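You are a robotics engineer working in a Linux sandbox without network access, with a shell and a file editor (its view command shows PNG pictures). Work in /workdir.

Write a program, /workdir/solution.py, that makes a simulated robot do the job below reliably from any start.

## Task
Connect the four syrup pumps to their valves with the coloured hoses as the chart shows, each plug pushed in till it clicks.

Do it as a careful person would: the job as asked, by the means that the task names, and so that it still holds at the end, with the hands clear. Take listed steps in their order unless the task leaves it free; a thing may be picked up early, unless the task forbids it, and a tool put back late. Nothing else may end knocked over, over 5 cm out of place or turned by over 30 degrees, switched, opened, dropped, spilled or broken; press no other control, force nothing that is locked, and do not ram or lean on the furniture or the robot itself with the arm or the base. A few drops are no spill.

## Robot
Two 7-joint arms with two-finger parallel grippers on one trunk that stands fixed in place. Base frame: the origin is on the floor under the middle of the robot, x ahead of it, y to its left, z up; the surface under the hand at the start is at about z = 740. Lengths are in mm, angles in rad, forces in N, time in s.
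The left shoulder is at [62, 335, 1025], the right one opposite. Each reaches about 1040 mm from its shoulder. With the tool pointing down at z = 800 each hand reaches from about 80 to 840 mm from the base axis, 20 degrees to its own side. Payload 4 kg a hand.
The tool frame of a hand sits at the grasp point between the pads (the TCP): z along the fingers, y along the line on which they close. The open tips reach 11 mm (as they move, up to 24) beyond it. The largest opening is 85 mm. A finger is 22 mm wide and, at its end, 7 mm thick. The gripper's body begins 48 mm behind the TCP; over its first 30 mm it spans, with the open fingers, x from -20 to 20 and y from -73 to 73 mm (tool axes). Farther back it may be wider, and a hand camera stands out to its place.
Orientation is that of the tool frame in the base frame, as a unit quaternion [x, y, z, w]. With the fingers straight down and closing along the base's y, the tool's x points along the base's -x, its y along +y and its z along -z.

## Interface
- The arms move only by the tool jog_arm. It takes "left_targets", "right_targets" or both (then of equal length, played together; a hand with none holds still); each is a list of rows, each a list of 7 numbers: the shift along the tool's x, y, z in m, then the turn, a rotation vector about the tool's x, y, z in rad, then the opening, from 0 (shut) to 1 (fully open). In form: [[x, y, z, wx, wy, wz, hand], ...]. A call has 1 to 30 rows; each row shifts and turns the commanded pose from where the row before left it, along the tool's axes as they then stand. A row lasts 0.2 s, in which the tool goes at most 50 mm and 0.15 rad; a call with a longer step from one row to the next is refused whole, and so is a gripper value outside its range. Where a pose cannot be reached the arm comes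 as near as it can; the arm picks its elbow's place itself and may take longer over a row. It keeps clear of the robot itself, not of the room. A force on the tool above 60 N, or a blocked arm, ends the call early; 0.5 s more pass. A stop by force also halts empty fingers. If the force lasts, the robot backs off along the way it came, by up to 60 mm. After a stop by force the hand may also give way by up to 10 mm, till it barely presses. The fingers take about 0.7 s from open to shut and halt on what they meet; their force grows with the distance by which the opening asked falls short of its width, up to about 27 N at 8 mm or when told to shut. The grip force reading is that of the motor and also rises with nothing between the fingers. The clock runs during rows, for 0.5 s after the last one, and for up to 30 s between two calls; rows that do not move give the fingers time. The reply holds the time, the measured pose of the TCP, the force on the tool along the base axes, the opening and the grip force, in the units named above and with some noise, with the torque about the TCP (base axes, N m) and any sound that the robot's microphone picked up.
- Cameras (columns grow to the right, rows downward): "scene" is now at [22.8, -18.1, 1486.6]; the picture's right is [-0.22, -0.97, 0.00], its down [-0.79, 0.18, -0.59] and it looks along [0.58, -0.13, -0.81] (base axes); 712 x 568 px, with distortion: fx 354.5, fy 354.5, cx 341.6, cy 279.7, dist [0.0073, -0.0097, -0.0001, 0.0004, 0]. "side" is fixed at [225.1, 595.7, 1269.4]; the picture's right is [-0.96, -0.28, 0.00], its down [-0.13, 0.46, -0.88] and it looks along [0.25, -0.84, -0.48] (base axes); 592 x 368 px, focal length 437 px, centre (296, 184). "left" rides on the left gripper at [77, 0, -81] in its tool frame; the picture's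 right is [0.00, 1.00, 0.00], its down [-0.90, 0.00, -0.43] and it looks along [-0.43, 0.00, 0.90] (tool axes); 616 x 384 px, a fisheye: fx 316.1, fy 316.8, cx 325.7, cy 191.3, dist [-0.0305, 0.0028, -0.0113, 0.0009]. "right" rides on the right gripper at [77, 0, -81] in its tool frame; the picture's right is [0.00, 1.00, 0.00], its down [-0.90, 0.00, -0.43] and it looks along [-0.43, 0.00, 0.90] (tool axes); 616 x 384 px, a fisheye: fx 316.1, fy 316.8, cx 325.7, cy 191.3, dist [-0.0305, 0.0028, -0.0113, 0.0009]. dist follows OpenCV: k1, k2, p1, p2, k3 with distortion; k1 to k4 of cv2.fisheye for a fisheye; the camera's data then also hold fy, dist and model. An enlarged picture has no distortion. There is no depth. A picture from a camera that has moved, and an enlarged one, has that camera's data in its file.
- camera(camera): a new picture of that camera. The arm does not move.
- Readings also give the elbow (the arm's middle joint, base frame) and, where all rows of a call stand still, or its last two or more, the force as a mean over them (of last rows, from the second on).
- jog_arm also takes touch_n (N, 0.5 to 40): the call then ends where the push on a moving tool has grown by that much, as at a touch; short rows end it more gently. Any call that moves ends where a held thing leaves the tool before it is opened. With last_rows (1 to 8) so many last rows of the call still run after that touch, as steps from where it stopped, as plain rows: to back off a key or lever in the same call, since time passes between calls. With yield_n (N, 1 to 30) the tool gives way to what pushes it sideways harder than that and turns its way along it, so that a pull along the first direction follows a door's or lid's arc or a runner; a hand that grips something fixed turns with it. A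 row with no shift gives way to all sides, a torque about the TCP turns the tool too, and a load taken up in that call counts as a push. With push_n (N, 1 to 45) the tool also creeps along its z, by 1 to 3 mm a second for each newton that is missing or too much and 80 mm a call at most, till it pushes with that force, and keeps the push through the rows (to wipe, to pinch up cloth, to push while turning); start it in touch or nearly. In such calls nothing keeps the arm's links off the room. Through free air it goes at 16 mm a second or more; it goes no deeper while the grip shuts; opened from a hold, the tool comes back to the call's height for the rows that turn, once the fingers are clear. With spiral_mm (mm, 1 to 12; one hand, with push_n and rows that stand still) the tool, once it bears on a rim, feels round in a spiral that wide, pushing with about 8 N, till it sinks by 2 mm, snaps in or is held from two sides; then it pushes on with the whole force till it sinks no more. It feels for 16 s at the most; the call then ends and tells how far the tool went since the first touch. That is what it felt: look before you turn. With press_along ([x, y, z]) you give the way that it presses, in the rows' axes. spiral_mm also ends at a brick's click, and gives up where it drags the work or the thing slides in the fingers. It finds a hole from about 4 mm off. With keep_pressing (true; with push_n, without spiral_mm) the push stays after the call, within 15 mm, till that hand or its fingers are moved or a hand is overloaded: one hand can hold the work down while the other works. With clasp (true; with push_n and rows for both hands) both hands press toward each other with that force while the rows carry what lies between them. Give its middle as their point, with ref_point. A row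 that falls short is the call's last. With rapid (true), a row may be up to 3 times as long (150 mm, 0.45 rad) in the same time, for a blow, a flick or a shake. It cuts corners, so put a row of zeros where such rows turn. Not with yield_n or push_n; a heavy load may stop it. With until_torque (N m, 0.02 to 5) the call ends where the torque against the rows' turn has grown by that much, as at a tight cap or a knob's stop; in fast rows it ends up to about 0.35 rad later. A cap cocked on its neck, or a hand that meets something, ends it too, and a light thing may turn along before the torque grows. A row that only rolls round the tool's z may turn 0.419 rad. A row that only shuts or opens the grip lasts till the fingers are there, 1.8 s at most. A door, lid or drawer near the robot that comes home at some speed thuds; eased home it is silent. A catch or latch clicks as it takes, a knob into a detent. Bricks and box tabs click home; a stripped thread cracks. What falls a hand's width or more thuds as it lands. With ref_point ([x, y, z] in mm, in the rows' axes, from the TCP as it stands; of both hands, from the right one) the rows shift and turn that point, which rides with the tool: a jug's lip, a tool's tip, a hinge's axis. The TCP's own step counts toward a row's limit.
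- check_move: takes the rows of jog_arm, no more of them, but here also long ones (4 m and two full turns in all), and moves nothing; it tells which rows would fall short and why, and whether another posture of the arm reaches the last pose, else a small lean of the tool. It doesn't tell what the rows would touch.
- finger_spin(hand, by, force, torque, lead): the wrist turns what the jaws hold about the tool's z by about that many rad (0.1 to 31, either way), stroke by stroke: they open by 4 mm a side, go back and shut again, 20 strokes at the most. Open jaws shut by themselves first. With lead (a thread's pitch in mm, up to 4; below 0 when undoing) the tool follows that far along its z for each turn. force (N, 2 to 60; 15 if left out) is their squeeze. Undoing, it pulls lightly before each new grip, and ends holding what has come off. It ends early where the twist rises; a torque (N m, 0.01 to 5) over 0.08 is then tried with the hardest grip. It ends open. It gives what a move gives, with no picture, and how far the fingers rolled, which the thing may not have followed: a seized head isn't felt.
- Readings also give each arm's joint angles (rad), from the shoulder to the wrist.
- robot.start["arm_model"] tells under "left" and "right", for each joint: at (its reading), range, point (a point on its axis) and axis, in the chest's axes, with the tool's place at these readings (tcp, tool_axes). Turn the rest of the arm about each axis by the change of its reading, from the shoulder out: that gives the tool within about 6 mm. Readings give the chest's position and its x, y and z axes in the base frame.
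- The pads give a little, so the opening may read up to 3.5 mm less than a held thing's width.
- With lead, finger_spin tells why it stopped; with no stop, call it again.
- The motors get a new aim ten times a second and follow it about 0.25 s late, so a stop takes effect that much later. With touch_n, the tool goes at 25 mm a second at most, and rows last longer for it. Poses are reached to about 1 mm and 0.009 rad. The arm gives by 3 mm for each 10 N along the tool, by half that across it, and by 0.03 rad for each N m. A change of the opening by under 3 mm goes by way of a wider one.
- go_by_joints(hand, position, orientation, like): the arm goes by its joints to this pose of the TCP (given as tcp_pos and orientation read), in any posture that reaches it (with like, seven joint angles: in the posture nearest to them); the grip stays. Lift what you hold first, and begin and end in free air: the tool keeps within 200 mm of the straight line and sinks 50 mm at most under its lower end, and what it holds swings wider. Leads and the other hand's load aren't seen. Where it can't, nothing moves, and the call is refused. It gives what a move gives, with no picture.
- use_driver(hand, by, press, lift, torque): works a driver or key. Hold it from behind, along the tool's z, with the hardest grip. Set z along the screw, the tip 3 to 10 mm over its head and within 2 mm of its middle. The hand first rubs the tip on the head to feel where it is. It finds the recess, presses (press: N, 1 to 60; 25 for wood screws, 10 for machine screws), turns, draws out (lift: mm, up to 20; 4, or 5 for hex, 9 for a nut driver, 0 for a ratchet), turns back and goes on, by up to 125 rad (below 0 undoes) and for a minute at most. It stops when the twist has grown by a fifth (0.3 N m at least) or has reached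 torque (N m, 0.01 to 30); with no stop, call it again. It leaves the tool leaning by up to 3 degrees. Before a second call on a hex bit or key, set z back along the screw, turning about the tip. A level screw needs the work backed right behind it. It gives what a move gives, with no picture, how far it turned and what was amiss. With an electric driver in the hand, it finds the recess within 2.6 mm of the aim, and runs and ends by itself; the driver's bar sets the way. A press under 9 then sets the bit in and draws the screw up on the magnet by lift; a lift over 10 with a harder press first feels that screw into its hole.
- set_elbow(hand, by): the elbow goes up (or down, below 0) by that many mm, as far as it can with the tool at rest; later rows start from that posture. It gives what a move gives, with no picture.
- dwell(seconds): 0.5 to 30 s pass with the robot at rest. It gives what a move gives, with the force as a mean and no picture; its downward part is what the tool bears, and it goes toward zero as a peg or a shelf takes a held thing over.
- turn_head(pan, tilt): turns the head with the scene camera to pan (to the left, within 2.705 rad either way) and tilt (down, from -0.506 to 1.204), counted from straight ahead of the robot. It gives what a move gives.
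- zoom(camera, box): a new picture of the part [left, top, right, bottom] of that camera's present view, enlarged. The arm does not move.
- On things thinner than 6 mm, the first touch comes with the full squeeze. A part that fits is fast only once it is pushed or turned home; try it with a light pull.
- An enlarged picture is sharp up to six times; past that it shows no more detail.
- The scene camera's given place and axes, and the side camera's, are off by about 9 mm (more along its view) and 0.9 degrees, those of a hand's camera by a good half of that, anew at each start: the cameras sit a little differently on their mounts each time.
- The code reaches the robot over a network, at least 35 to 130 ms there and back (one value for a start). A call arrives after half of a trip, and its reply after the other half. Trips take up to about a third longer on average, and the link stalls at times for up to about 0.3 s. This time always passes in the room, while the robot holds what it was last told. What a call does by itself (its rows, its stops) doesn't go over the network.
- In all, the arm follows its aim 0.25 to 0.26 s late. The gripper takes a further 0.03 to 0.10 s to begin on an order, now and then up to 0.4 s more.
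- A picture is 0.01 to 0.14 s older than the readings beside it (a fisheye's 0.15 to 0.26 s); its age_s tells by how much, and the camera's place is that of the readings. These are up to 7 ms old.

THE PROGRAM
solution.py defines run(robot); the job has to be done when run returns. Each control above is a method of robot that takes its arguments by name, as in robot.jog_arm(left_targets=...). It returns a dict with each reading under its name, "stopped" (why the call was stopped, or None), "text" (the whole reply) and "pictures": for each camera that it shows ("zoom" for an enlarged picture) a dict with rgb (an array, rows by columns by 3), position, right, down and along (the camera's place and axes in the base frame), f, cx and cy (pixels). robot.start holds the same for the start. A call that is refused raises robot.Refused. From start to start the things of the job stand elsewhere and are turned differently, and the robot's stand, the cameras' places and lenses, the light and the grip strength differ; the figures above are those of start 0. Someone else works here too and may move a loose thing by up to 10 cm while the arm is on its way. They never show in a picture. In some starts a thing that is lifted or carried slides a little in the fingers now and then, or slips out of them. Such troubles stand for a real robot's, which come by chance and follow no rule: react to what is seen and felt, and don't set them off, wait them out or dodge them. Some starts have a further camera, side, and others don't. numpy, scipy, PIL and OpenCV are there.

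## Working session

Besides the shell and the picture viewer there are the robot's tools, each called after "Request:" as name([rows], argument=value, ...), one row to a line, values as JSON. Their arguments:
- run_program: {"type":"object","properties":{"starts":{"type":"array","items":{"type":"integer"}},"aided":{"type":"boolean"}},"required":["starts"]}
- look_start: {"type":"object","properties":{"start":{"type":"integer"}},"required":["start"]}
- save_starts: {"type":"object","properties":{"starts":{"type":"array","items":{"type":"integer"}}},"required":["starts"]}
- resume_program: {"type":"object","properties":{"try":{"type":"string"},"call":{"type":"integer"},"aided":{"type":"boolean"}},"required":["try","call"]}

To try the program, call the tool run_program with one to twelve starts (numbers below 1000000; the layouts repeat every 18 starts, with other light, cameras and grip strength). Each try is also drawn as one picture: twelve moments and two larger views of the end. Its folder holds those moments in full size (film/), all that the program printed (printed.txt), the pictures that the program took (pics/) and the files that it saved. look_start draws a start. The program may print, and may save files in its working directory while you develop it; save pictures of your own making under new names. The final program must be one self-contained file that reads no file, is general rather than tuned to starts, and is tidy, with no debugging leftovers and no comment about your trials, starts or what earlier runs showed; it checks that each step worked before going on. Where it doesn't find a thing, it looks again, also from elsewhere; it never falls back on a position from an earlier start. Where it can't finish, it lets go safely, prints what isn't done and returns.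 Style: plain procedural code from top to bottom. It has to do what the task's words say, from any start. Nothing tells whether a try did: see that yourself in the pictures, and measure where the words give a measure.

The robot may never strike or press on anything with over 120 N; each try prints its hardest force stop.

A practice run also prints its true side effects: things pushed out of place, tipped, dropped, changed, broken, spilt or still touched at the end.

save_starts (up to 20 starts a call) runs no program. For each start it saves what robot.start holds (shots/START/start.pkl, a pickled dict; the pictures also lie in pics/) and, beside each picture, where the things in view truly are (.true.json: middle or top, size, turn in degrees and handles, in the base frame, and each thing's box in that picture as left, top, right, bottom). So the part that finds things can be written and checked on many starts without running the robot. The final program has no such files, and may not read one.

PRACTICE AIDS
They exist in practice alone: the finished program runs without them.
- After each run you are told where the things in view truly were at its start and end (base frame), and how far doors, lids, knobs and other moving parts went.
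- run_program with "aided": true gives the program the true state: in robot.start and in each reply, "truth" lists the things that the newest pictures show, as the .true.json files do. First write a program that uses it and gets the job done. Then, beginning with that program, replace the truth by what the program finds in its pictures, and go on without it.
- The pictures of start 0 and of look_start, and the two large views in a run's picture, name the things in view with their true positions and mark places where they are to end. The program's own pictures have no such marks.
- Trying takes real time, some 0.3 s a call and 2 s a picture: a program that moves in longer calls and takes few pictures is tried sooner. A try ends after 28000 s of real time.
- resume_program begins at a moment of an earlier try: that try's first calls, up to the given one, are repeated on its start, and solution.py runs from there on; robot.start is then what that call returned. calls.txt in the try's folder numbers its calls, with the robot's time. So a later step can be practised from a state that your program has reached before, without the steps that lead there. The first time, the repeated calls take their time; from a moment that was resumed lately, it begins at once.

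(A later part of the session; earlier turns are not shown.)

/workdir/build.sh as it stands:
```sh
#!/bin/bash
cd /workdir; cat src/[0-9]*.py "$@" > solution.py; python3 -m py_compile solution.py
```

```bash
cd /workdir; cat src/60_plan.py src/70_handle.py src/90_main.py
```

```text
# ---------------------------------------------------------------- planning

def paint(height, frame, along, across, top):
    """Raise a rectangle of a height map; it is given in a frame (x, y, z, yaw)."""
    corners = box_points(frame, [[along[0], -across, 0], [along[1], -across, 0], [along[1], across, 0], [along[0], across, 0]])
    np.maximum(height, cv2.fillConvexPoly(np.zeros_like(height), map_cells(corners)[:, ::-1].copy(), top), out=height)


def obstacles(colour):
    """Height above the table of everything but the hose of that colour, for each cell of the map."""
    height = np.ones(MAP_SHAPE, np.float32)
    for other, layer in state["map"].items():
        bulky = cv2.morphologyEx(layer, cv2.MORPH_OPEN, np.ones((36, 36), np.uint8))
        height = np.maximum(height, 34 * cv2.dilate(bulky, disc(10)))
        for hand in state["seated"][other]:
            paint(height, np.r_[socket_of(other, hand), state["box"][hand][3]], (-55, 0), 14, SOCKET_HEIGHT + 14)
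        if other != colour:
            hose = 45 * cv2.dilate(layer, disc(5)) if state["seated"][other] else 7.5 * cv2.dilate(layer, disc(1))
            height = np.maximum(height, hose.astype(np.float32))
            for plug in state["plugs"][other].values():
                paint(height, plug, (COLLAR_END, NOSE_TIP), 6, 15)
                paint(height, plug, (-BODY_LENGTH / 2, BODY_LENGTH / 2), BODY_WIDTH / 2 + 1, BODY_WIDTH + 2)
    for box in state["box"].values():
        paint(height, box, (-4, BOX_SIZE[0] + 4), BOX_SIZE[1] / 2 + 4, BOX_SIZE[2] + 4)
        paint(height, box, (CAP_INSET - 28, CAP_INSET + 28), BOX_SIZE[1] / 2, CAP_HEIGHT["right"] + 12)
    return height


def gripper_points(opening):
    """Points on the outside of the gripper and between its tips, in the tool frame."""
    gap = opening / 2
    profile = np.array([[11, 0, FINGER_TIP], [11, gap + 6.5, FINGER_TIP], [7.5, gap + 13.5, 17], [13, gap + 30.5, -24],
                        [20, 67.5, -70], [20, 63, -80], [37, 43, -100]])
    outline = np.linspace(profile[:-1], profile[1:], 8).reshape(-1, 3)
    sides = [outline * [x, y, 1] for x in (-1, -0.5, 0, 0.5, 1) for y in (-1, 1)]
    return np.vstack(sides + [[[x, y, -86] for x in (-56, 65, 98) for y in (-20, 20)]])


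def fits(hand, pose, points, height):
    """Whether the arm reaches the pose and the gripper there is clear of everything."""
    if not WRIST_REACH[0] <= wrist_distance(hand, pose) <= WRIST_REACH[1]:
        return False
    points = pose[:3] + points @ tool_axes(*pose[3:]).T
    return bool((points[:, 2] - TABLE >= read_map(height, points)).all())


def plan_grasp(hand, colour, plug, height, least_cost=0.0):
    """The cheapest grasp on this end of the hose, or None.

    One that costs under 1 holds the plug well enough to push it in; the others can only move it.
    """
    options = []
    for (back, a), (bite, b), roll, (gap, c) in itertools.product(
            ((5, 0), (8, 0.15), (3, 0.25), (11, 1), (-2, 1), (-8, 1.3)), ((5.8, 0), (3.8, 0.3), (1.8, 1), (-1, 1.5)),
            (0, -0.1, 0.1, -0.2, 0.2, -0.3, 0.3, -0.4, 0.4), ((6, 0), (3, 0.1))):
        cost = a + b + c + 2.5 * abs(roll) + (abs(roll) > 0.25)
        options.append((cost, plug[:3] - back * heading(plug[3]), plug[3], LEAN * (cost < 1), roll, bite, BODY_WIDTH, gap))
    for k, point in list(enumerate(trace_hose(colour, plug)))[1:36]:
        for roll, gap in itertools.product((0, -0.08, 0.08), (8, 5)):
            options.append((4.5 + 0.1 * k + abs(roll) - gap / 100, point[:3], point[3], 0.0, roll, 2.3 - 12 * abs(roll), HOSE_WIDTH, gap))
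    outlines = {}
    for cost, spot, yaw, lean, roll, bite, size, gap in sorted(options, key=lambda option: option[0]):
        yaw = hand_yaw(hand, yaw)
        if not -0.1 <= SIDE[hand] * yaw <= 3.4:
            yaw, lean, cost = hand_yaw(hand, yaw + np.pi), 0.0, cost + 1
        pose = drawn_back(np.r_[spot, yaw, lean, roll], FINGER_TIP - bite)
        opening = size + 2 * gap
        if opening not in outlines:
            outlines[opening] = gripper_points(opening)
        if cost >= least_cost and fits(hand, pose, outlines[opening], height):
            return dict(cost=cost, pose=pose, size=size, opening=opening, plug=plug)
    return None


def loop_area(colour):
    """The cells of the map that this hose will enclose or lie near once it is connected."""
    left, right = (bench_local(socket_of(colour, hand))[1] for hand in HANDS)
    cells = bench_local(map_points())
    across = (cells[..., 1] - (left + right) / 2) / ((left - right) / 2 + 28)
    along = np.minimum(cells[..., 0] + 40, 0) / (loop_depth(colour) - 15)
    return (np.abs(across) ** 2.3 + np.abs(along) ** 2.3 < 1) & (cells[..., 0] < 10)


def loop_depth(colour):
    """How far from the fronts the hose will reach once it is connected."""
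    return 312 - 0.43 * np.linalg.norm(socket_of(colour, "left") - socket_of(colour, "right"))


def free_place(hand, colour, wanted, anchor=None, span=PLUG_SPAN, avoid=(), check=None):
    """A place (x, y, z, yaw) near the wanted one where a plug can be laid and later taken well, or None.

    With an anchor (the hose's other end) it keeps about span from it. avoid names hoses whose loops to keep out of.
    """
    room = ndimage.distance_transform_edt(obstacles(colour) <= 1)
    places = bench_points(patch(LAYING_AREA[0], [LAYING_AREA[1]]).reshape(-1, 3)[::7] + BODY_WIDTH / 2 * UP)
    cost = np.linalg.norm(places[:, :2] - wanted[:2], axis=1)
    yaws = np.full(len(places), state["box"][hand][3] + SIDE[hand] * np.pi / 2)
    if anchor is not None:
        away = places[:, :2] - anchor[:2]
        slack = span - np.linalg.norm(away, axis=1)
        cost += 4 * np.maximum(slack - 4, 0) + 6 * np.maximum(-slack - 4, 0)
        yaws = np.arctan2(away[:, 1], away[:, 0])
    ways = np.stack([np.cos(yaws), np.sin(yaws), 0 * yaws], 1)
    clear = np.min([read_map(room, places + along * ways) + extra for along, extra in ((-40, 14), (-16, 0), (6, 0), (29, 12))], 0)
    cost += 25 * np.maximum(26 - clear, 0) + 3 * np.maximum(40 - clear, 0)
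    for other in {*avoid, *(other for other in COLOURS if other != colour and state["seated"][other])}:
        cost += 400 * read_map(loop_area(other), places)
    for k in np.argsort(cost)[:1500]:
        place = np.r_[places[k], yaws[k]]
        upright = drawn_back(np.r_[place, LEAN, 0], FINGER_TIP - 5.8)
        if WRIST_REACH[0] < wrist_distance(hand, upright) < WRIST_REACH[1] and (check is None or check(place)):
            return place
    return None


def next_step():
    """What to do next: (colour, None, ()) to connect a hose, or (colour, hand, loops to avoid) to move that end first."""
    waiting = [colour for colour in COLOURS if len(state["seated"][colour]) < 2]
    choices = []
    for colour in waiting:
        plugs = state["plugs"][colour]
        if not plugs:
            continue
        height, loop = obstacles(colour), loop_area(colour)
        grasps = [plan_grasp(hand, colour, plug, height) for hand, plug in plugs.items()]
        above = set().union(*(lying_on(colour, trace_hose(colour, plug)) for plug in plugs.values())) & set(waiting)
        covered = [(other, hand) for other in waiting if other != colour for hand, plug in state["plugs"][other].items()
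                   if read_map(loop, plug[:3])]
        cost = (sum(9 if grasp is None else np.clip(grasp["cost"], 0, 3) for grasp in grasps) + 8 * len(above) + 4 * len(covered)
                + 20 * (len(plugs) + len(state["seated"][colour]) < 2) + 1.5 * state["setbacks"][colour]
                - np.mean([bench_local(plug[:3])[0] for plug in plugs.values()]) / 100)
        choices.append((cost, (*covered[0], (colour,)) if covered else (colour, None, ())))
    print("choices", "; ".join(f"{c:.1f} {s[0]} {s[1] or str()}" for c, s in choices))
    return min(choices, key=lambda choice: choice[0])[1] if choices else None


# ---------------------------------------------------------------- handling

def hover(robot, colour, plugs):
    """Look at the plugs from close above. Returns their exact places by hand, or None if one is not there."""
    for _ in range(3):
        goals = {hand: reachable(hand, [*plug[:2], TABLE + 160, SIDE[hand] * np.clip(SIDE[hand] * hand_yaw(hand, plug[3]), 0, 3.3), LEAN, 0])
                 for hand, plug in plugs.items()}
        move(robot, goals)
        seen = {hand: inspect_plug(robot, hand, colour, plug) for hand, plug in plugs.items()}
        if any(plug is None for plug in seen.values()):
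            return None
        if all(np.linalg.norm(seen[hand][:2] - plugs[hand][:2]) < 15 for hand in plugs):
            return seen
        plugs = seen
    return None


def carried(pose, plug, place):
    """The tool pose that takes a plug, held from pose, to another place."""
    spin = wrap(place[3] - plug[3])
    return np.r_[place[:3] + turn("z", spin) @ (pose[:3] - plug[:3]), pose[3] + spin, pose[4:]]


def take(robot, hand, colour, grasp):
    """Go down on a planned grasp and shut the fingers. True if they hold what they should."""
    pose, plug = grasp["pose"], grasp["plug"]
    state["grip"][hand] = grasp["opening"] / 85
    move(robot, {hand: reachable(hand, drawn_back(pose, 135))})
    if not move(robot, {hand: drawn_back(pose, 55)}, step=25):
        return False
    if grasp["size"] == BODY_WIDTH:
        seen = inspect_plug(robot, hand, colour, plug)
        if seen is None or np.linalg.norm(seen[:2] - plug[:2]) > 7 or abs(wrap(seen[3] - plug[3])) > 0.25:
            return False
        pose, plug = carried(pose, plug, seen), seen
    move(robot, {hand: drawn_back(pose, 26)}, step=15)
    move(robot, {hand: pose}, step=3, touch_n=4)
    short = (pose[:3] - measured(hand)[0]) @ tool_axes(*pose[3:])[:, 2]
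    print("take", hand, colour, round(grasp["cost"], 2), pose, "short", round(short, 1))
    if short > 8:
        return False
    set_grip(robot, [hand], 0)
    place, axes = measured(hand)
    middle = axes.T @ (plug[:3] - place) * [1, 0, 1]
    state["held"][hand] = dict(taken=middle, middle=middle, axes=tool_axes(0, state["aim"][hand][4]).T)
    grasp.update(pose=state["aim"][hand].copy(), plug=plug, cost=grasp["cost"] + (short > 3))
    return abs(width(hand) - grasp["size"]) < 4


def let_go(robot, hands):
    """Open the fingers a little, draw them out and go up."""
    for hand in hands:
        state["grip"][hand] = max(state["grip"][hand], (width(hand) + 10) / 85)
        state["held"].pop(hand, None)
    jog(robot, {hand: [[0] * 6 + [state["grip"][hand]]] * 3 for hand in hands})
    low = [hand for hand in hands if state["aim"][hand][2] < TABLE + 150]
    if low:
        move(robot, {hand: drawn_back(state["aim"][hand], 30) for hand in low}, step=10)
        move(robot, {hand: reachable(hand, drawn_back(state["aim"][hand], TABLE + 190 - state["aim"][hand][2])) for hand in low})


def set_down(robot, goals):
    """Lower what the hands hold to these poses, gently, and let go."""
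    move(robot, {hand: goal + np.r_[22 * UP, 0, 0, 0] for hand, goal in goals.items()}, step=20)
    for hand, goal in goals.items():
        move(robot, {hand: goal + np.r_[UP, 0, 0, 0]}, step=3, touch_n=3)
    let_go(robot, list(goals))


def shift_end(robot, hand, colour, plugs, avoid=()):
    """Move one end of a hose to a place where its plug can be taken well."""
    plug, other = plugs[hand], HANDS[hand == "left"]
    height = obstacles(colour)
    grasp = plan_grasp(hand, colour, plug, height, 4.0 * (state["setbacks"][colour] % 3 == 2)) or plan_grasp(hand, colour, plug, height)
    if grasp is None:
        return
    move(robot, {other: rest_pose(other)})
    points = gripper_points(grasp["opening"])

    def pose_at(place):
        turned = place[3] if grasp["size"] == BODY_WIDTH else grasp["plug"][3]
        return carried(grasp["pose"], grasp["plug"], np.r_[place[:3], turned])

    def check(place):
        pose = pose_at(place)
        return (np.linalg.norm(place[:2] - plug[:2]) > 20 and -0.1 < SIDE[hand] * pose[3] < 4.2
                and fits(hand, pose + np.r_[UP, 0, 0, 0], points, height))

    if other in state["seated"][colour]:
        place = free_place(hand, colour, plug, socket_of(colour, other), 440, avoid, check)
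    elif other in plugs:
        place = free_place(hand, colour, plug, plugs[other], PLUG_SPAN, avoid, check)
    else:
        place = free_place(hand, colour, bench_points([-200, SIDE[hand] * 330, 0]), None, PLUG_SPAN, avoid, check)
    print("shift", hand, colour, plug, place)
    if place is None:
        return
    if not take(robot, hand, colour, grasp):
        let_go(robot, [hand])
        return
    raised = np.r_[24 * UP, 0, 0, 0]
    move(robot, {hand: drawn_back(state["aim"][hand], 24)}, step=10)
    move(robot, {hand: pose_at(place) + raised}, step=15)
    set_down(robot, {hand: pose_at(place)})


def pose_for_plug(hand, middle, yaw):
    """The tool pose that has the held plug level, its body's middle there and its nose toward yaw."""
    held = state["held"][hand]
    lean = np.arctan2(held["axes"][2, 0], -held["axes"][0, 0])
    return np.r_[middle - tool_axes(yaw, lean) @ held["middle"], yaw, lean, 0.0]


def pose_at_socket(hand, colour, gap, above=0.0):
    """The tool pose that has the held plug's nose that far before its socket."""
    yaw = state["box"][hand][3]
    return pose_for_plug(hand, socket_of(colour, hand) - (gap + NOSE_TIP) * heading(yaw) + above * UP, yaw)


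def carry(robot, goals, step=25.0):
    """Move the hands that hold the plugs; False if one has lost its plug."""
    move(robot, {hand: reachable(hand, goal) for hand, goal in goals.items()}, step=step)
    return all(holding(hand) for hand in goals)


def bring_over(robot, colour, hands):
    """Lift the hose, draw it out from under the connected ones and bend it toward its sockets."""
    if not carry(robot, {hand: drawn_back(state["aim"][hand], 35) for hand in hands}, 12):
        return False
    places = np.array([bench_local(state["aim"][hand][:3]) for hand in hands])
    depth = max([100] + [loop_depth(other) + 25 for other in COLOURS if other != colour and state["seated"][other]])
    if len(hands) == 2:
        places[:, 0] += min(0, -depth - places[:, 0].max())
        places[:, 0] = np.maximum(places[:, 0], -depth - 60)
    places[:, 2] = 150
    if not carry(robot, {hand: np.r_[bench_points(place), state["aim"][hand][3], LEAN, 0] for hand, place in zip(hands, places)}):
        return False
    return carry(robot, {hand: pose_at_socket(hand, colour, 35, 80) for hand in hands})


def line_up(robot, hand, colour):
    """Bring the nose just before its socket, set right by a picture that shows both. False if the hold is lost."""
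    socket, aside = socket_of(colour, hand), heading(state["box"][hand][3] + np.pi / 2)
    if np.linalg.norm(pose_at_socket(hand, colour, 16)[:3] - state["aim"][hand][:3]) > 3:
        move(robot, {hand: pose_at_socket(hand, colour, 16)}, step=6)
    view = inspect_held(robot, hand, colour, [socket + 12 * UP, socket - 12 * UP])
    if view is None:
        return False
    seen = find_socket(view, hand, socket)
    across = 0.0 if seen is None else (seen - socket) @ aside - state["held"][hand]["shown"][1]
    print("line up", hand, None if seen is None else seen - socket, round(across, 1))
    move(robot, {hand: pose_at_socket(hand, colour, 2) + np.r_[across * aside, 0, 0, 0]}, step=5)
    return True


def nose_depth(hand, colour):
    """How far the held plug's nose is inside its socket."""
    return (measured(hand)[0] - pose_at_socket(hand, colour, 0)[:3]) @ heading(state["box"][hand][3])


def slide(robot, hand, colour, depth, step, **options):
    """Move the held plug along its socket's axis till the nose is asked to be that deep."""
    inward = heading(state["box"][hand][3])
    way = depth - (state["aim"][hand] - pose_at_socket(hand, colour, 0))[:3] @ inward
    return move(robot, {hand: shifted(hand, way * inward)}, step=step, **options)


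def push_in(robot, hand, colour):
    """Push the held plug into its socket. True if it clicked and then withstands a light pull."""
    inward = heading(state["box"][hand][3])
    for attempt in range(3):
        if not line_up(robot, hand, colour):
            return False
        state["heard"] = ""
        slide(robot, hand, colour, 9, 2, touch_n=6)
        if nose_depth(hand, colour) < 5:
            jog(robot, {hand: [[0] * 7] * 3}, push_n=12, spiral_mm=5 + attempt, press_along=(measured(hand)[1].T @ inward).tolist())
            resync(hand)
        for beyond in (6, 9, 12):
            if nose_depth(hand, colour) < 5 or "snap" in state["heard"]:
                break
            slide(robot, hand, colour, NOSE_LENGTH + beyond, 2, touch_n=24)
            print("push", hand, colour, measured(hand)[0] - pose_at_socket(hand, colour, -NOSE_LENGTH)[:3], state["heard"], force(hand))
        if "snap" in state["heard"]:
            seated = nose_depth(hand, colour) - 1
            slide(robot, hand, colour, seated, 2)
            holds = not slide(robot, hand, colour, seated - 5, 0.5, touch_n=3)
            print("pull", holds, round(nose_depth(hand, colour) - seated, 1), force(hand), state["heard"])
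            if holds and "pop" not in state["heard"]:
                slide(robot, hand, colour, seated + 0.5, 1)
                return True
        slide(robot, hand, colour, -16, 4)
    return False


def lay_down(robot, colour):
    """Put the hose back on the table with the hands that still hold it."""
    hands = [hand for hand in HANDS if holding(hand)]
    lost = [hand for hand in state["held"] if hand not in hands]
    if lost:
        let_go(robot, lost)
        move(robot, {hand: rest_pose(hand) for hand in lost})
    if not hands:
        return
    carry(robot, {hand: shifted(hand, max(0, TABLE + 130 - state["aim"][hand][2]) * UP - 20 * heading(state["box"][hand][3])) for hand in hands})
    goals, anchor, span = {}, None, PLUG_SPAN - 10
    for hand in state["seated"][colour]:
        anchor, span = socket_of(colour, hand), 440
    for hand in hands:
        wanted = bench_points([-240, SIDE[hand] * 260, 0])
        place = free_place(hand, colour, wanted, anchor, span)
        anchor = np.r_[wanted + BODY_WIDTH / 2 * UP, SIDE[hand] * np.pi / 2] if place is None else place
        goals[hand] = pose_for_plug(hand, anchor[:3], hand_yaw(hand, anchor[3]))
    carry(robot, {hand: goal + np.r_[90 * UP, 0, 0, 0] for hand, goal in goals.items()})
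    set_down(robot, goals)


def connect(robot, colour, grasps):
    """Take the plugs and push them in. True if the hose is then connected at both ends."""
    hands = list(grasps)
    for hand in hands:
        if not take(robot, hand, colour, grasps[hand]) or grasps[hand]["cost"] >= 1 or inspect_held(robot, hand, colour) is None:
            let_go(robot, hands)
            return False
    if bring_over(robot, colour, hands) and carry(robot, {hand: pose_at_socket(hand, colour, 16) for hand in hands}, 15):
        for hand in hands:
            if not all(holding(other) for other in hands[hands.index(hand):]) or not push_in(robot, hand, colour):
                break
            state["seated"][colour].add(hand)
    done = [hand for hand in hands if hand in state["seated"][colour]]
    if done:
        let_go(robot, done)
    lay_down(robot, colour)
    return len(state["seated"][colour]) == 2


def work_on(robot, colour, end, avoid):
    """One step for one hose: connect it, or make room for that. True if it is connected afterwards."""
    known = state["plugs"][colour]
    apart = len(known) < 2 or np.linalg.norm(known["left"][:2] - known["right"][:2]) > 230
    if end is None and not (apart and len(known) + len(state["seated"][colour]) == 2):
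        end = list(known)[state["setbacks"][colour] % len(known)]
    plugs = hover(robot, colour, known if end is None else {end: known[end]})
    if plugs is None:
        return False
    known.update(plugs)
    if end is None:
        height = obstacles(colour)
        grasps = {hand: plan_grasp(hand, colour, plug, height) for hand, plug in plugs.items()}
        poor = [hand for hand, grasp in grasps.items() if grasp is None or grasp["cost"] >= 1]
        if not poor:
            return connect(robot, colour, grasps)
        end = poor[state["setbacks"][colour] % len(poor)]
    shift_end(robot, end, colour, known, avoid)
    return False


# ---------------------------------------------------------------- the job

def begin(robot):
    state.update(reply=robot.start, heard="", aim={}, grip={}, fix={}, lens={}, mount={}, grey={}, box={}, held={},
                 seated={colour: set() for colour in COLOURS}, setbacks=dict.fromkeys(COLOURS, 0))
    for hand in HANDS:
        state["aim"][hand] = np.zeros(6)
        resync(hand)
        state["grip"][hand] = min(1.0, width(hand) / 85.0)
        state["fix"][hand] = np.zeros(6)
        place, axes = measured(hand)
        lens = view_of(robot.start["pictures"][hand], state["fix"][hand])
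        state["lens"][hand] = dict(lens, origin=axes.T @ (lens["origin"] - place), axes=axes.T @ lens["axes"])
        state["mount"][hand] = (state["lens"][hand]["origin"], state["lens"][hand]["axes"][:, 2])


def prepare(robot):
    """Find and measure the boxes and read the chart. Returns what went wrong, or None."""
    for hand in HANDS:
        take_posture(robot, hand)
    if not locate_boxes(robot):
        return "the boxes were not found"
    labels = {hand: measure_box(robot, hand) for hand in HANDS}
    if any(found is None for found in labels.values()):
        return "the sockets were not found"
    state["lines"] = study_chart(robot, labels)
    print(state["box"], state["lines"])
    return None if state["lines"] else "the chart could not be read"


def run(robot):
    begin(robot)
    trouble = prepare(robot)
    if trouble:
        print("Not done:", trouble)
        return
    idle = 0
    for _ in range(12):
        if all(len(hands) == 2 for hands in state["seated"].values()):
            break
        survey(robot, idle)
        step = next_step()
        if step is None:
            idle += 1
        elif not work_on(robot, *step):
            state["setbacks"][step[0]] += 1
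    survey(robot, 0)
    print(state["seated"])
```

```bash
cd /workdir; ./build.sh dev_log.py; wc solution.py; ls runs; cat lib.py
```

```text
 1224  7377 59478 solution.py
002_start0
003_start0
004_start0
005_start0
008_start2
008_start203
009_start6
010_start112
010_start115
010_start117
010_start12
010_start16
010_start209
010_start213
010_start216
010_start3
010_start8
011_start0
import glob, json, pickle, os, sys
exec(''.join(open(f).read() for f in sorted(glob.glob('/workdir/src/[0-9]*.py'))))
from PIL import Image
np.set_printoptions(precision=2, suppress=True, linewidth=170)
def loadpic(path):
    p = json.load(open(path[:-4] + '.json')); p['rgb'] = np.array(Image.open(path).convert('RGB')); return p
def save(name, ims, cols=4):
    ims = [np.dstack([i]*3) if i.ndim == 2 else i for i in ims]
    h = max(i.shape[0] for i in ims); w = max(i.shape[1] for i in ims)
    W = np.zeros((h*((len(ims)+cols-1)//cols), w*min(cols, len(ims)), 3), np.uint8)
    for k, i in enumerate(ims): W[k//cols*h:k//cols*h+i.shape[0], k%cols*w:k%cols*w+i.shape[1]] = i
    Image.fromarray(W).save('/workdir/v/' + name + '.png')

def calls(run):
    d = glob.glob(f'/workdir/runs/{run}*')[0] if not os.path.isdir(run) else run
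    f = open(d + '/calls.pkl', 'rb'); out = []
    while True:
        try: name, kw, r, who = pickle.load(f)
        except EOFError: return out
        r['pictures'] = {c: dict(p, rgb=cv2.imdecode(p['rgb'], 1)) for c, p in r['pictures'].items()}
        out.append((name, kw, r, who))
PAL={'brown':(120,70,30),'yellow':(230,210,0),'green':(0,160,0),'red':(230,0,0)}
def draw():
    im=np.full(MAP_SHAPE+(3,),200,np.uint8)
    for c,m in state['map'].items(): im[m>0]=PAL[c]
    return im
def px(p): q=bench_local(np.array(p[:3]))[:2]-MAP_CORNER; return int(round(q[1])),int(round(q[0]))
class Stop(Exception): pass
class Replay:
    """feeds recorded replies"""
    class Refused(Exception): pass
    def __init__(s,cs,until): s.cs=cs; s.start=cs[0][2]; s.n=0; s.until=until
    def __getattr__(s,name):
        def call(**kw):
            s.n+=1
            if s.n>s.until: raise Stop
            assert s.cs[s.n][0]==name,(s.n,name,s.cs[s.n][0],s.cs[s.n][3])
            return s.cs[s.n][2]
        return call
def replay(cs,until):
    try: run(Replay(cs,until))
    except Stop: pass
```

Request:
run_program(starts=[0,1,2,3,4,5,6,7,8,9,10,11])

```text
start 0: the program ran to its end; ended at 348 s after 217 calls; force stops 0; side effects: none; picture: runs/012_start0/film.png
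truly, at the start (base frame, mm): brown hose middle [480.0, -94.0, 745.0]; brown plug middle [515.0, 163.0, 749.0], turned -8.0 degrees; brown plug middle [445.0, -350.0, 749.0], turned 172.0 degrees; yellow hose middle [550.0, -146.0, 745.0]; yellow plug middle [566.0, 113.0, 749.0], turned -3.0 degrees; yellow plug middle [535.0, -404.0, 749.0], turned 177.0 degrees; green hose middle [391.0, -211.0, 745.0]; green plug middle [385.0, 48.0, 749.0], turned 1.0 degrees; green plug middle [396.0, -470.0, 749.0], turned -179.0 degrees; red hose middle [508.0, -207.0, 745.0]; red plug middle [528.0, 51.0, 749.0], turned -5.0 degrees; red plug middle [487.0, -465.0, 749.0], turned 175.0 degrees
truly, at the end (base frame, mm): brown hose middle [516.0, -118.0, 774.0]; brown plug middle [634.0, 45.0, 785.0], turned -89.0 degrees; brown plug middle [632.0, -260.0, 785.0], turned -91.0 degrees; yellow hose middle [533.0, -198.0, 765.0]; yellow plug middle [633.0, -11.0, 785.0], turned -87.0 degrees; yellow plug middle [634.0, -369.0, 785.0], turned -92.0 degrees; green hose middle [529.0, -251.0, 775.0]; green plug middle [634.0, -66.0, 785.0], turned -88.0 degrees; green plug middle [633.0, -424.0, 785.0], turned -93.0 degrees; red hose middle [503.0, -234.0, 763.0]; red plug middle [633.0, -120.0, 785.0], turned -91.0 degrees; red plug middle [634.0, -315.0, 785.0], turned -90.0 degrees
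{'left': array([640.4, -38.6, 741.3,  -0. ]), 'right': array([ 639.7, -340.3,  741.8,    0. ])} {'brown': {'left': 0, 'right': 0}, 'yellow': {'left': 1, 'right': 2}, 'green': {'left': 2, 'right': 3}, 'red': {'left': 3, 'right': 1}}
{'brown': {'left', 'right'}, 'yellow': {'left', 'right'}, 'green': {'left', 'right'}, 'red': {'left', 'right'}}

start 1: the program ran to its end; ended at 290 s after 195 calls; force stops 0; side effects: none; picture: runs/012_start1/film.png
truly, at the start (base frame, mm): brown hose middle [387.0, 5.0, 745.0]; brown plug middle [428.0, 261.0, 749.0], turned -9.0 degrees; brown plug middle [346.0, -251.0, 749.0], turned 171.0 degrees; yellow hose middle [525.0, -28.0, 745.0]; yellow plug middle [524.0, 231.0, 749.0], turned 0.0 degrees; yellow plug middle [526.0, -287.0, 749.0], turned -180.0 degrees; green hose middle [304.0, -64.0, 745.0]; green plug middle [290.0, 194.0, 749.0], turned 3.0 degrees; green plug middle [317.0, -323.0, 749.0], turned -177.0 degrees; red hose middle [492.0, -103.0, 745.0]; red plug middle [465.0, 155.0, 749.0], turned 6.0 degrees; red plug middle [519.0, -360.0, 749.0], turned -174.0 degrees
truly, at the end (base frame, mm): brown hose middle [466.0, -18.0, 771.0]; brown plug middle [584.0, 145.0, 785.0], turned -89.0 degrees; brown plug middle [583.0, -160.0, 785.0], turned -91.0 degrees; yellow hose middle [482.0, -97.0, 773.0]; yellow plug middle [584.0, 90.0, 785.0], turned -88.0 degrees; yellow plug middle [584.0, -269.0, 785.0], turned -92.0 degrees; green hose middle [479.0, -151.0, 779.0]; green plug middle [583.0, 35.0, 785.0], turned -88.0 degrees; green plug middle [584.0, -324.0, 785.0], turned -91.0 degrees; red hose middle [453.0, -135.0, 761.0]; red plug middle [583.0, -20.0, 785.0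], turned -90.0 degrees; red plug middle [583.0, -215.0, 785.0], turned -89.0 degrees
{'left': array([589.3,  63. , 740.2,   0. ]), 'right': array([ 590.3, -242.3,  739.2,    0. ])} {'brown': {'left': 0, 'right': 0}, 'yellow': {'left': 1, 'right': 2}, 'green': {'left': 2, 'right': 3}, 'red': {'left': 3, 'right': 1}}
{'brown': {'left', 'right'}, 'yellow': {'left', 'right'}, 'green': {'left', 'right'}, 'red': {'left', 'right'}}

start 2: the program ran to its end; ended at 598 s after 358 calls; force stops 0; side effects: none; picture: runs/012_start2/film.png
truly, at the start (base frame, mm): brown hose middle [337.0, 4.0, 745.0]; brown plug middle [385.0, 259.0, 749.0], turned -11.0 degrees; brown plug middle [288.0, -250.0, 749.0], turned 169.0 degrees; yellow hose middle [459.0, -31.0, 745.0]; yellow plug middle [489.0, 226.0, 749.0], turned -7.0 degrees; yellow plug middle [433.0, -288.0, 749.0], turned 175.0 degrees; green hose middle [355.0, -138.0, 747.0]; green plug middle [350.0, 121.0, 750.0], turned 2.0 degrees; green plug middle [355.0, -397.0, 749.0], turned -180.0 degrees; red hose middle [416.0, -113.0, 745.0]; red plug middle [413.0, 146.0, 749.0], turned 1.0 degrees; red plug middle [419.0, -372.0, 749.0], turned -179.0 degrees; scrap tray middle [500.0, 400.0, 754.0], turned -90.0 degrees
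truly, at the end (base frame, mm): brown hose middle [336.0, 4.0, 745.0]; brown plug middle [385.0, 259.0, 749.0], turned -11.0 degrees; brown plug middle [281.0, -250.0, 749.0], turned 167.0 degrees; yellow hose middle [430.0, -96.0, 775.0]; yellow plug middle [534.0, 89.0, 785.0], turned -88.0 degrees; yellow plug middle [534.0, -269.0, 785.0], turned -93.0 degrees; green hose middle [342.0, -111.0, 769.0]; green plug middle [533.0, 35.0, 785.0], turned -89.0 degrees; green plug middle [265.0, -344.0, 751.0], turned 172.0 degrees; red hose middle [404.0, -134.0, 762.0]; red plug middle [534.0, -20.0, 785.0], turned -90.0 degrees; red plug middle [534.0, -215.0, 785.0], turned -90.0 degrees
{'left': array([539.5,  62.4, 739.3,  -0. ]), 'right': array([ 539.8, -241.7,  740. ,    0. ])} {'brown': {'left': 0, 'right': 0}, 'yellow': {'left': 1, 'right': 2}, 'green': {'left': 2, 'right': 3}, 'red': {'left': 3, 'right': 1}}
{'brown': set(), 'yellow': {'right', 'left'}, 'green': {'left'}, 'red': {'right', 'left'}}

start 3: the program ran to its end; ended at 431 s after 267 calls; force stops 0; side effects: none; picture: runs/012_start3/film.png
truly, at the start (base frame, mm): brown hose middle [577.0, -28.0, 757.0]; brown plug middle [529.0, 227.0, 750.0], turned -85.0 degrees; brown plug middle [668.0, -271.0, 749.0], turned 115.0 degrees; yellow hose middle [606.0, -92.0, 745.0]; yellow plug middle [620.0, 167.0, 749.0], turned -3.0 degrees; yellow plug middle [592.0, -350.0, 749.0], turned 177.0 degrees; green hose middle [428.0, -122.0, 745.0]; green plug middle [414.0, 137.0, 749.0], turned 3.0 degrees; green plug middle [441.0, -380.0, 749.0], turned -177.0 degrees; red hose middle [456.0, 9.0, 745.0]; red plug middle [395.0, 261.0, 749.0], turned 13.0 degrees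; red plug middle [516.0, -243.0, 749.0], turned -167.0 degrees
truly, at the end (base frame, mm): brown hose middle [515.0, -15.0, 755.0]; brown plug middle [683.0, 145.0, 785.0], turned -89.0 degrees; brown plug middle [472.0, -258.0, 749.0], turned -180.0 degrees; yellow hose middle [581.0, -96.0, 769.0]; yellow plug middle [684.0, 90.0, 785.0], turned -88.0 degrees; yellow plug middle [683.0, -269.0, 785.0], turned -93.0 degrees; green hose middle [580.0, -151.0, 773.0]; green plug middle [684.0, 35.0, 785.0], turned -88.0 degrees; green plug middle [684.0, -324.0, 785.0], turned -91.0 degrees; red hose middle [435.0, -57.0, 746.0]; red plug middle [684.0, -20.0, 785.0], turned -90.0 degrees; red plug middle [231.0, -113.0, 621.0], turned 126.0 degrees
{'left': array([690. ,  64.2, 738.9,  -0. ]), 'right': array([ 690.2, -241.8,  739.2,    0. ])} {'brown': {'left': 0, 'right': 0}, 'yellow': {'left': 1, 'right': 2}, 'green': {'left': 2, 'right': 3}, 'red': {'left': 3, 'right': 1}}
{'brown': {'left'}, 'yellow': {'left', 'right'}, 'green': {'left', 'right'}, 'red': {'left', 'right'}}

start 4: the program ran to its end; ended at 351 s after 236 calls; force stops 0; side effects: none; picture: runs/012_start4/film.png
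truly, at the start (base frame, mm): brown hose middle [487.0, 88.0, 745.0]; brown plug middle [498.0, 347.0, 749.0], turned -2.0 degrees; brown plug middle [476.0, -171.0, 749.0], turned 178.0 degrees; yellow hose middle [640.0, 48.0, 745.0]; yellow plug middle [653.0, 307.0, 749.0], turned -3.0 degrees; yellow plug middle [626.0, -210.0, 749.0], turned 177.0 degrees; green hose middle [424.0, 76.0, 745.0]; green plug middle [437.0, 334.0, 749.0], turned -3.0 degrees; green plug middle [411.0, -183.0, 749.0], turned 177.0 degrees; red hose middle [560.0, 47.0, 745.0]; red plug middle [587.0, 305.0, 749.0], turned -6.0 degrees; red plug middle [532.0, -210.0, 749.0], turned 174.0 degrees; scrap tray middle [650.0, 500.0, 754.0], turned -90.0 degrees; thumb nut middle [580.0, 636.0, 832.0], turned -90.0 degrees; water valve middle [580.0, 668.0, 795.0], turned -90.0 degrees; clamp plate middle [580.0, 700.0, 820.0], turned -90.0 degrees
truly, at the end (base frame, mm): brown hose middle [566.0, 81.0, 769.0]; brown plug middle [683.0, 245.0, 785.0], turned -88.0 degrees; brown plug middle [683.0, -59.0, 785.0], turned -91.0 degrees; yellow hose middle [581.0, 3.0, 775.0]; yellow plug middle [684.0, 190.0, 785.0], turned -88.0 degrees; yellow plug middle [684.0, -169.0, 785.0], turned -92.0 degrees; green hose middle [580.0, -51.0, 780.0]; green plug middle [684.0, 135.0, 785.0], turned -89.0 degrees; green plug middle [684.0, -224.0, 785.0], turned -92.0 degrees; red hose middle [553.0, -34.0, 762.0]; red plug middle [683.0, 80.0, 785.0], turned -90.0 degrees; red plug middle [683.0, -115.0, 785.0], turned -89.0 degrees
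{'left': array([690. , 165.6, 737.3,   0. ]), 'right': array([ 689.5, -142. ,  738.3,   -0. ])} {'brown': {'left': 0, 'right': 0}, 'yellow': {'left': 1, 'right': 2}, 'green': {'left': 2, 'right': 3}, 'red': {'left': 3, 'right': 1}}
{'brown': {'right', 'left'}, 'yellow': {'right', 'left'}, 'green': {'right', 'left'}, 'red': {'right', 'left'}}

start 5: the program ran to its end; ended at 435 s after 275 calls; force stops 0; side effects: none; picture: runs/012_start5/film.png
truly, at the start (base frame, mm): brown hose middle [442.0, -17.0, 745.0]; brown plug middle [410.0, 238.0, 749.0], turned 4.0 degrees; brown plug middle [447.0, -279.0, 749.0], turned -176.0 degrees; yellow hose middle [584.0, 8.0, 748.0]; yellow plug middle [522.0, 261.0, 749.0], turned 10.0 degrees; yellow plug middle [660.0, -240.0, 750.0], turned -163.0 degrees; green hose middle [430.0, -140.0, 745.0]; green plug middle [428.0, 122.0, 749.0], turned 4.0 degrees; green plug middle [466.0, -395.0, 749.0], turned -175.0 degrees; red hose middle [596.0, -123.0, 745.0]; red plug middle [679.0, 123.0, 749.0], turned -19.0 degrees; red plug middle [517.0, -369.0, 749.0], turned 164.0 degrees
truly, at the end (base frame, mm): brown hose middle [566.0, -19.0, 768.0]; brown plug middle [684.0, 145.0, 785.0], turned -90.0 degrees; brown plug middle [684.0, -160.0, 785.0], turned -91.0 degrees; yellow hose middle [580.0, -96.0, 778.0]; yellow plug middle [684.0, 90.0, 785.0], turned -88.0 degrees; yellow plug middle [684.0, -269.0, 785.0], turned -92.0 degrees; green hose middle [580.0, -153.0, 776.0]; green plug middle [683.0, 34.0, 785.0], turned -87.0 degrees; green plug middle [683.0, -324.0, 785.0], turned -93.0 degrees; red hose middle [553.0, -134.0, 762.0]; red plug middle [683.0, -20.0, 785.0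], turned -90.0 degrees; red plug middle [683.0, -215.0, 785.0], turned -89.0 degrees
{'left': array([690.9,  61.7, 738.5,  -0. ]), 'right': array([ 689.8, -240.9,  740.7,    0. ])} {'brown': {'left': 0, 'right': 0}, 'yellow': {'left': 1, 'right': 2}, 'green': {'left': 2, 'right': 3}, 'red': {'left': 3, 'right': 1}}
{'brown': {'right', 'left'}, 'yellow': {'right', 'left'}, 'green': {'right', 'left'}, 'red': {'right', 'left'}}

start 6: the program ran to its end; ended at 31 s after 23 calls; force stops 0; side effects: none; picture: runs/012_start6/film.png
truly, at the start (base frame, mm): brown hose middle [534.0, -29.0, 745.0]; brown plug middle [502.0, 228.0, 749.0], turned 7.0 degrees; brown plug middle [566.0, -286.0, 749.0], turned -173.0 degrees; yellow hose middle [590.0, -52.0, 745.0]; yellow plug middle [545.0, 204.0, 749.0], turned 10.0 degrees; yellow plug middle [638.0, -306.0, 749.0], turned -168.0 degrees; green hose middle [431.0, -118.0, 745.0]; green plug middle [446.0, 141.0, 749.0], turned -3.0 degrees; green plug middle [417.0, -377.0, 749.0], turned 177.0 degrees; red hose middle [612.0, -117.0, 750.0]; red plug middle [623.0, 145.0, 749.0], turned 1.0 degrees; red plug middle [600.0, -375.0, 749.0], turned 180.0 degrees
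truly, at the end (base frame, mm): brown hose middle [534.0, -29.0, 745.0]; brown plug middle [502.0, 228.0, 749.0], turned 7.0 degrees; brown plug middle [566.0, -286.0, 749.0], turned -173.0 degrees; yellow hose middle [590.0, -52.0, 745.0]; yellow plug middle [545.0, 204.0, 749.0], turned 10.0 degrees; yellow plug middle [638.0, -306.0, 749.0], turned -168.0 degrees; green hose middle [431.0, -118.0, 745.0]; green plug middle [446.0, 141.0, 749.0], turned -3.0 degrees; green plug middle [417.0, -377.0, 749.0], turned 177.0 degrees; red hose middle [612.0, -117.0, 750.0]; red plug middle [623.0, 145.0, 749.0], turned 1.0 degrees; red plug middle [600.0, -375.0, 749.0], turned 180.0 degrees; hose chart middle [923.0, -166.0, 873.0], turned -92.0 degrees; thumb nut middle [580.0, 486.0, 832.0], turned -90.0 degrees; clamp plate middle [580.0, 550.0, 820.0], turned -90.0 degrees; water valve middle [580.0, 518.0, 795.0], turned -90.0 degrees
Not done: the sockets were not found

start 7: the program ran to its end; ended at 430 s after 263 calls; force stops 0; side effects: none; picture: runs/012_start7/film.png
truly, at the start (base frame, mm): brown hose middle [366.0, -141.0, 745.0]; brown plug middle [368.0, 118.0, 749.0], turned 0.0 degrees; brown plug middle [364.0, -400.0, 749.0], turned 180.0 degrees; yellow hose middle [547.0, -209.0, 745.0]; yellow plug middle [556.0, 50.0, 749.0], turned -2.0 degrees; yellow plug middle [537.0, -468.0, 749.0], turned 178.0 degrees; green hose middle [308.0, -131.0, 745.0]; green plug middle [295.0, 128.0, 749.0], turned 3.0 degrees; green plug middle [321.0, -389.0, 749.0], turned -177.0 degrees; red hose middle [428.0, -233.0, 745.0]; red plug middle [481.0, 21.0, 749.0], turned -12.0 degrees; red plug middle [374.0, -486.0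, 749.0], turned 168.0 degrees; scrap tray middle [550.0, 300.0, 754.0], turned -90.0 degrees
truly, at the end (base frame, mm): brown hose middle [466.0, -119.0, 775.0]; brown plug middle [584.0, 45.0, 785.0], turned -89.0 degrees; brown plug middle [583.0, -260.0, 785.0], turned -90.0 degrees; yellow hose middle [480.0, -196.0, 774.0]; yellow plug middle [584.0, -11.0, 785.0], turned -88.0 degrees; yellow plug middle [583.0, -369.0, 785.0], turned -93.0 degrees; green hose middle [480.0, -252.0, 772.0]; green plug middle [584.0, -66.0, 785.0], turned -87.0 degrees; green plug middle [584.0, -424.0, 785.0], turned -92.0 degrees; red hose middle [454.0, -235.0, 761.0]; red plug middle [584.0, -120.0, 785.0], turned -90.0 degrees; red plug middle [583.0, -315.0, 785.0], turned -89.0 degrees
{'left': array([589.6, -37.6, 740. ,  -0. ]), 'right': array([ 588.1, -343.4,  737.3,    0. ])} {'brown': {'left': 0, 'right': 0}, 'yellow': {'left': 1, 'right': 2}, 'green': {'left': 2, 'right': 3}, 'red': {'left': 3, 'right': 1}}
{'brown': {'left', 'right'}, 'yellow': {'left', 'right'}, 'green': {'left', 'right'}, 'red': {'left', 'right'}}

start 8: the program ran to its end; ended at 359 s after 224 calls; force stops 0; side effects: none; picture: runs/012_start8/film.png
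truly, at the start (base frame, mm): brown hose middle [403.0, -147.0, 745.0]; brown plug middle [408.0, 112.0, 749.0], turned 0.0 degrees; brown plug middle [397.0, -406.0, 749.0], turned 179.0 degrees; yellow hose middle [454.0, -53.0, 748.0]; yellow plug middle [400.0, 201.0, 749.0], turned 12.0 degrees; yellow plug middle [519.0, -302.0, 750.0], turned -163.0 degrees; green hose middle [358.0, -34.0, 745.0]; green plug middle [382.0, 224.0, 749.0], turned -5.0 degrees; green plug middle [333.0, -292.0, 749.0], turned 175.0 degrees; red hose middle [471.0, -85.0, 746.0]; red plug middle [526.0, 168.0, 751.0], turned 166.0 degrees; red plug middle [435.0, -342.0, 751.0], turned -4.0 degrees; hose chart middle [823.0, -122.0, 873.0], turned -87.0 degrees
truly, at the end (base frame, mm): brown hose middle [467.0, -69.0, 762.0]; brown plug middle [583.0, 95.0, 785.0], turned -88.0 degrees; brown plug middle [583.0, -210.0, 785.0], turned -91.0 degrees; yellow hose middle [481.0, -147.0, 770.0]; yellow plug middle [584.0, 39.0, 785.0], turned -88.0 degrees; yellow plug middle [583.0, -319.0, 785.0], turned -93.0 degrees; green hose middle [479.0, -200.0, 781.0]; green plug middle [583.0, -15.0, 785.0], turned -88.0 degrees; green plug middle [584.0, -374.0, 785.0], turned -92.0 degrees; red hose middle [452.0, -151.0, 767.0]; red plug middle [584.0, -70.0, 784.0], turned 89.0 degrees; red plug middle [583.0, -265.0, 785.0], turned 90.0 degrees
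{'left': array([590.1,  13.9, 738.3,  -0. ]), 'right': array([ 589.8, -292.8,  741.4,    0. ])} {'brown': {'left': 0, 'right': 0}, 'yellow': {'left': 1, 'right': 2}, 'green': {'left': 2, 'right': 3}, 'red': {'left': 3, 'right': 1}}
{'brown': {'right', 'left'}, 'yellow': {'right', 'left'}, 'green': {'right', 'left'}, 'red': {'right', 'left'}}

start 9: the program ran to its end; ended at 334 s after 191 calls; force stops 0; side effects: none; picture: runs/012_start9/film.png
truly, at the start (base frame, mm): brown hose middle [563.0, -41.0, 750.0]; brown plug middle [523.0, 215.0, 750.0], turned -171.0 degrees; brown plug middle [608.0, -297.0, 750.0], turned 11.0 degrees; yellow hose middle [457.0, -37.0, 745.0]; yellow plug middle [405.0, 217.0, 749.0], turned 11.0 degrees; yellow plug middle [509.0, -291.0, 749.0], turned -168.0 degrees; green hose middle [345.0, -193.0, 745.0]; green plug middle [346.0, 66.0, 749.0], turned 0.0 degrees; green plug middle [344.0, -452.0, 749.0], turned 180.0 degrees; red hose middle [554.0, -144.0, 745.0]; red plug middle [472.0, 98.0, 749.0], turned 24.0 degrees; red plug middle [594.0, -401.0, 749.0], turned -177.0 degrees; scrap tray middle [600.0, 350.0, 754.0], turned -90.0 degrees; thumb nut middle [530.0, 486.0, 832.0], turned -90.0 degrees
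truly, at the end (base frame, mm): brown hose middle [517.0, -46.0, 771.0]; brown plug middle [634.0, 95.0, 785.0], turned 91.0 degrees; brown plug middle [633.0, -209.0, 785.0], turned 89.0 degrees; yellow hose middle [531.0, -146.0, 776.0]; yellow plug middle [634.0, 40.0, 785.0], turned -89.0 degrees; yellow plug middle [633.0, -319.0, 785.0], turned -92.0 degrees; green hose middle [345.0, -193.0, 745.0]; green plug middle [346.0, 66.0, 749.0], turned 0.0 degrees; green plug middle [344.0, -452.0, 749.0], turned 180.0 degrees; red hose middle [519.0, -152.0, 745.0]; red plug middle [411.0, 84.0, 749.0], turned 24.0 degrees; red plug middle [615.0, -394.0, 749.0], turned -162.0 degrees
{'left': array([640.1,  13. , 739.1,  -0. ]), 'right': array([ 640.5, -291.2,  741.1,    0. ])} {'brown': {'left': 0, 'right': 0}, 'yellow': {'left': 1, 'right': 2}, 'green': {'left': 2, 'right': 3}, 'red': {'left': 3, 'right': 1}}
{'brown': {'left', 'right'}, 'yellow': {'left', 'right'}, 'green': set(), 'red': set()}

start 10: the program ran to its end; ended at 291 s after 195 calls; force stops 0; side effects: none; picture: runs/012_start10/film.png
truly, at the start (base frame, mm): brown hose middle [481.0, -39.0, 745.0]; brown plug middle [505.0, 219.0, 749.0], turned -5.0 degrees; brown plug middle [457.0, -297.0, 749.0], turned 175.0 degrees; yellow hose middle [622.0, -117.0, 745.0]; yellow plug middle [616.0, 142.0, 749.0], turned 1.0 degrees; yellow plug middle [627.0, -376.0, 749.0], turned -179.0 degrees; green hose middle [398.0, 25.0, 745.0]; green plug middle [417.0, 283.0, 749.0], turned -4.0 degrees; green plug middle [379.0, -233.0, 749.0], turned 176.0 degrees; red hose middle [557.0, -15.0, 745.0]; red plug middle [578.0, 244.0, 749.0], turned -5.0 degrees;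 red plug middle [535.0, -273.0, 749.0], turned 175.0 degrees
truly, at the end (base frame, mm): brown hose middle [566.0, -18.0, 771.0]; brown plug middle [683.0, 145.0, 785.0], turned -89.0 degrees; brown plug middle [683.0, -159.0, 785.0], turned -91.0 degrees; yellow hose middle [581.0, -97.0, 773.0]; yellow plug middle [684.0, 90.0, 785.0], turned -88.0 degrees; yellow plug middle [684.0, -269.0, 785.0], turned -92.0 degrees; green hose middle [579.0, -151.0, 779.0]; green plug middle [683.0, 35.0, 785.0], turned -88.0 degrees; green plug middle [684.0, -324.0, 785.0], turned -92.0 degrees; red hose middle [554.0, -135.0, 761.0]; red plug middle [683.0, -20.0, 785.0], turned -90.0 degrees; red plug middle [684.0, -215.0, 785.0], turned -90.0 degrees
{'left': array([689.6,  62.3, 740. ,   0. ]), 'right': array([ 690.9, -243.2,  739.6,   -0. ])} {'brown': {'left': 0, 'right': 0}, 'yellow': {'left': 1, 'right': 2}, 'green': {'left': 2, 'right': 3}, 'red': {'left': 3, 'right': 1}}
{'brown': {'right', 'left'}, 'yellow': {'right', 'left'}, 'green': {'right', 'left'}, 'red': {'right', 'left'}}

start 11: the program ran to its end; ended at 342 s after 227 calls; force stops 0; side effects: none; picture: runs/012_start11/film.png
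truly, at the start (base frame, mm): brown hose middle [368.0, 47.0, 745.0]; brown plug middle [349.0, 305.0, 749.0], turned 4.0 degrees; brown plug middle [386.0, -211.0, 749.0], turned -176.0 degrees; yellow hose middle [458.0, 48.0, 745.0]; yellow plug middle [432.0, 306.0, 749.0], turned 6.0 degrees; yellow plug middle [484.0, -210.0, 749.0], turned -174.0 degrees; green hose middle [297.0, 81.0, 745.0]; green plug middle [295.0, 341.0, 749.0], turned 0.0 degrees; green plug middle [299.0, -178.0, 749.0], turned -180.0 degrees; red hose middle [485.0, -68.0, 747.0]; red plug middle [400.0, 178.0, 749.0], turned 14.0 degrees; red plug middle [528.0, -324.0, 749.0], turned -166.0 degrees; scrap tray middle [550.0, 450.0, 754.0], turned -90.0 degrees
truly, at the end (base frame, mm): brown hose middle [468.0, 31.0, 763.0]; brown plug middle [583.0, 195.0, 785.0], turned -88.0 degrees; brown plug middle [584.0, -110.0, 785.0], turned -91.0 degrees; yellow hose middle [485.0, -49.0, 778.0]; yellow plug middle [584.0, 140.0, 785.0], turned -89.0 degrees; yellow plug middle [584.0, -219.0, 785.0], turned -92.0 degrees; green hose middle [477.0, -96.0, 777.0]; green plug middle [583.0, 85.0, 785.0], turned -88.0 degrees; green plug middle [584.0, -274.0, 785.0], turned -93.0 degrees; red hose middle [450.0, -71.0, 763.0]; red plug middle [584.0, 30.0, 785.0], turned -90.0 degrees; red plug middle [584.0, -165.0, 785.0], turned -88.0 degrees
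{'left': array([589. , 114. , 739.5,  -0. ]), 'right': array([ 589.4, -190.9,  740.3,    0. ])} {'brown': {'left': 0, 'right': 0}, 'yellow': {'left': 1, 'right': 2}, 'green': {'left': 2, 'right': 3}, 'red': {'left': 3, 'right': 1}}
{'brown': {'left', 'right'}, 'yellow': {'left', 'right'}, 'green': {'left', 'right'}, 'red': {'left', 'right'}}
```

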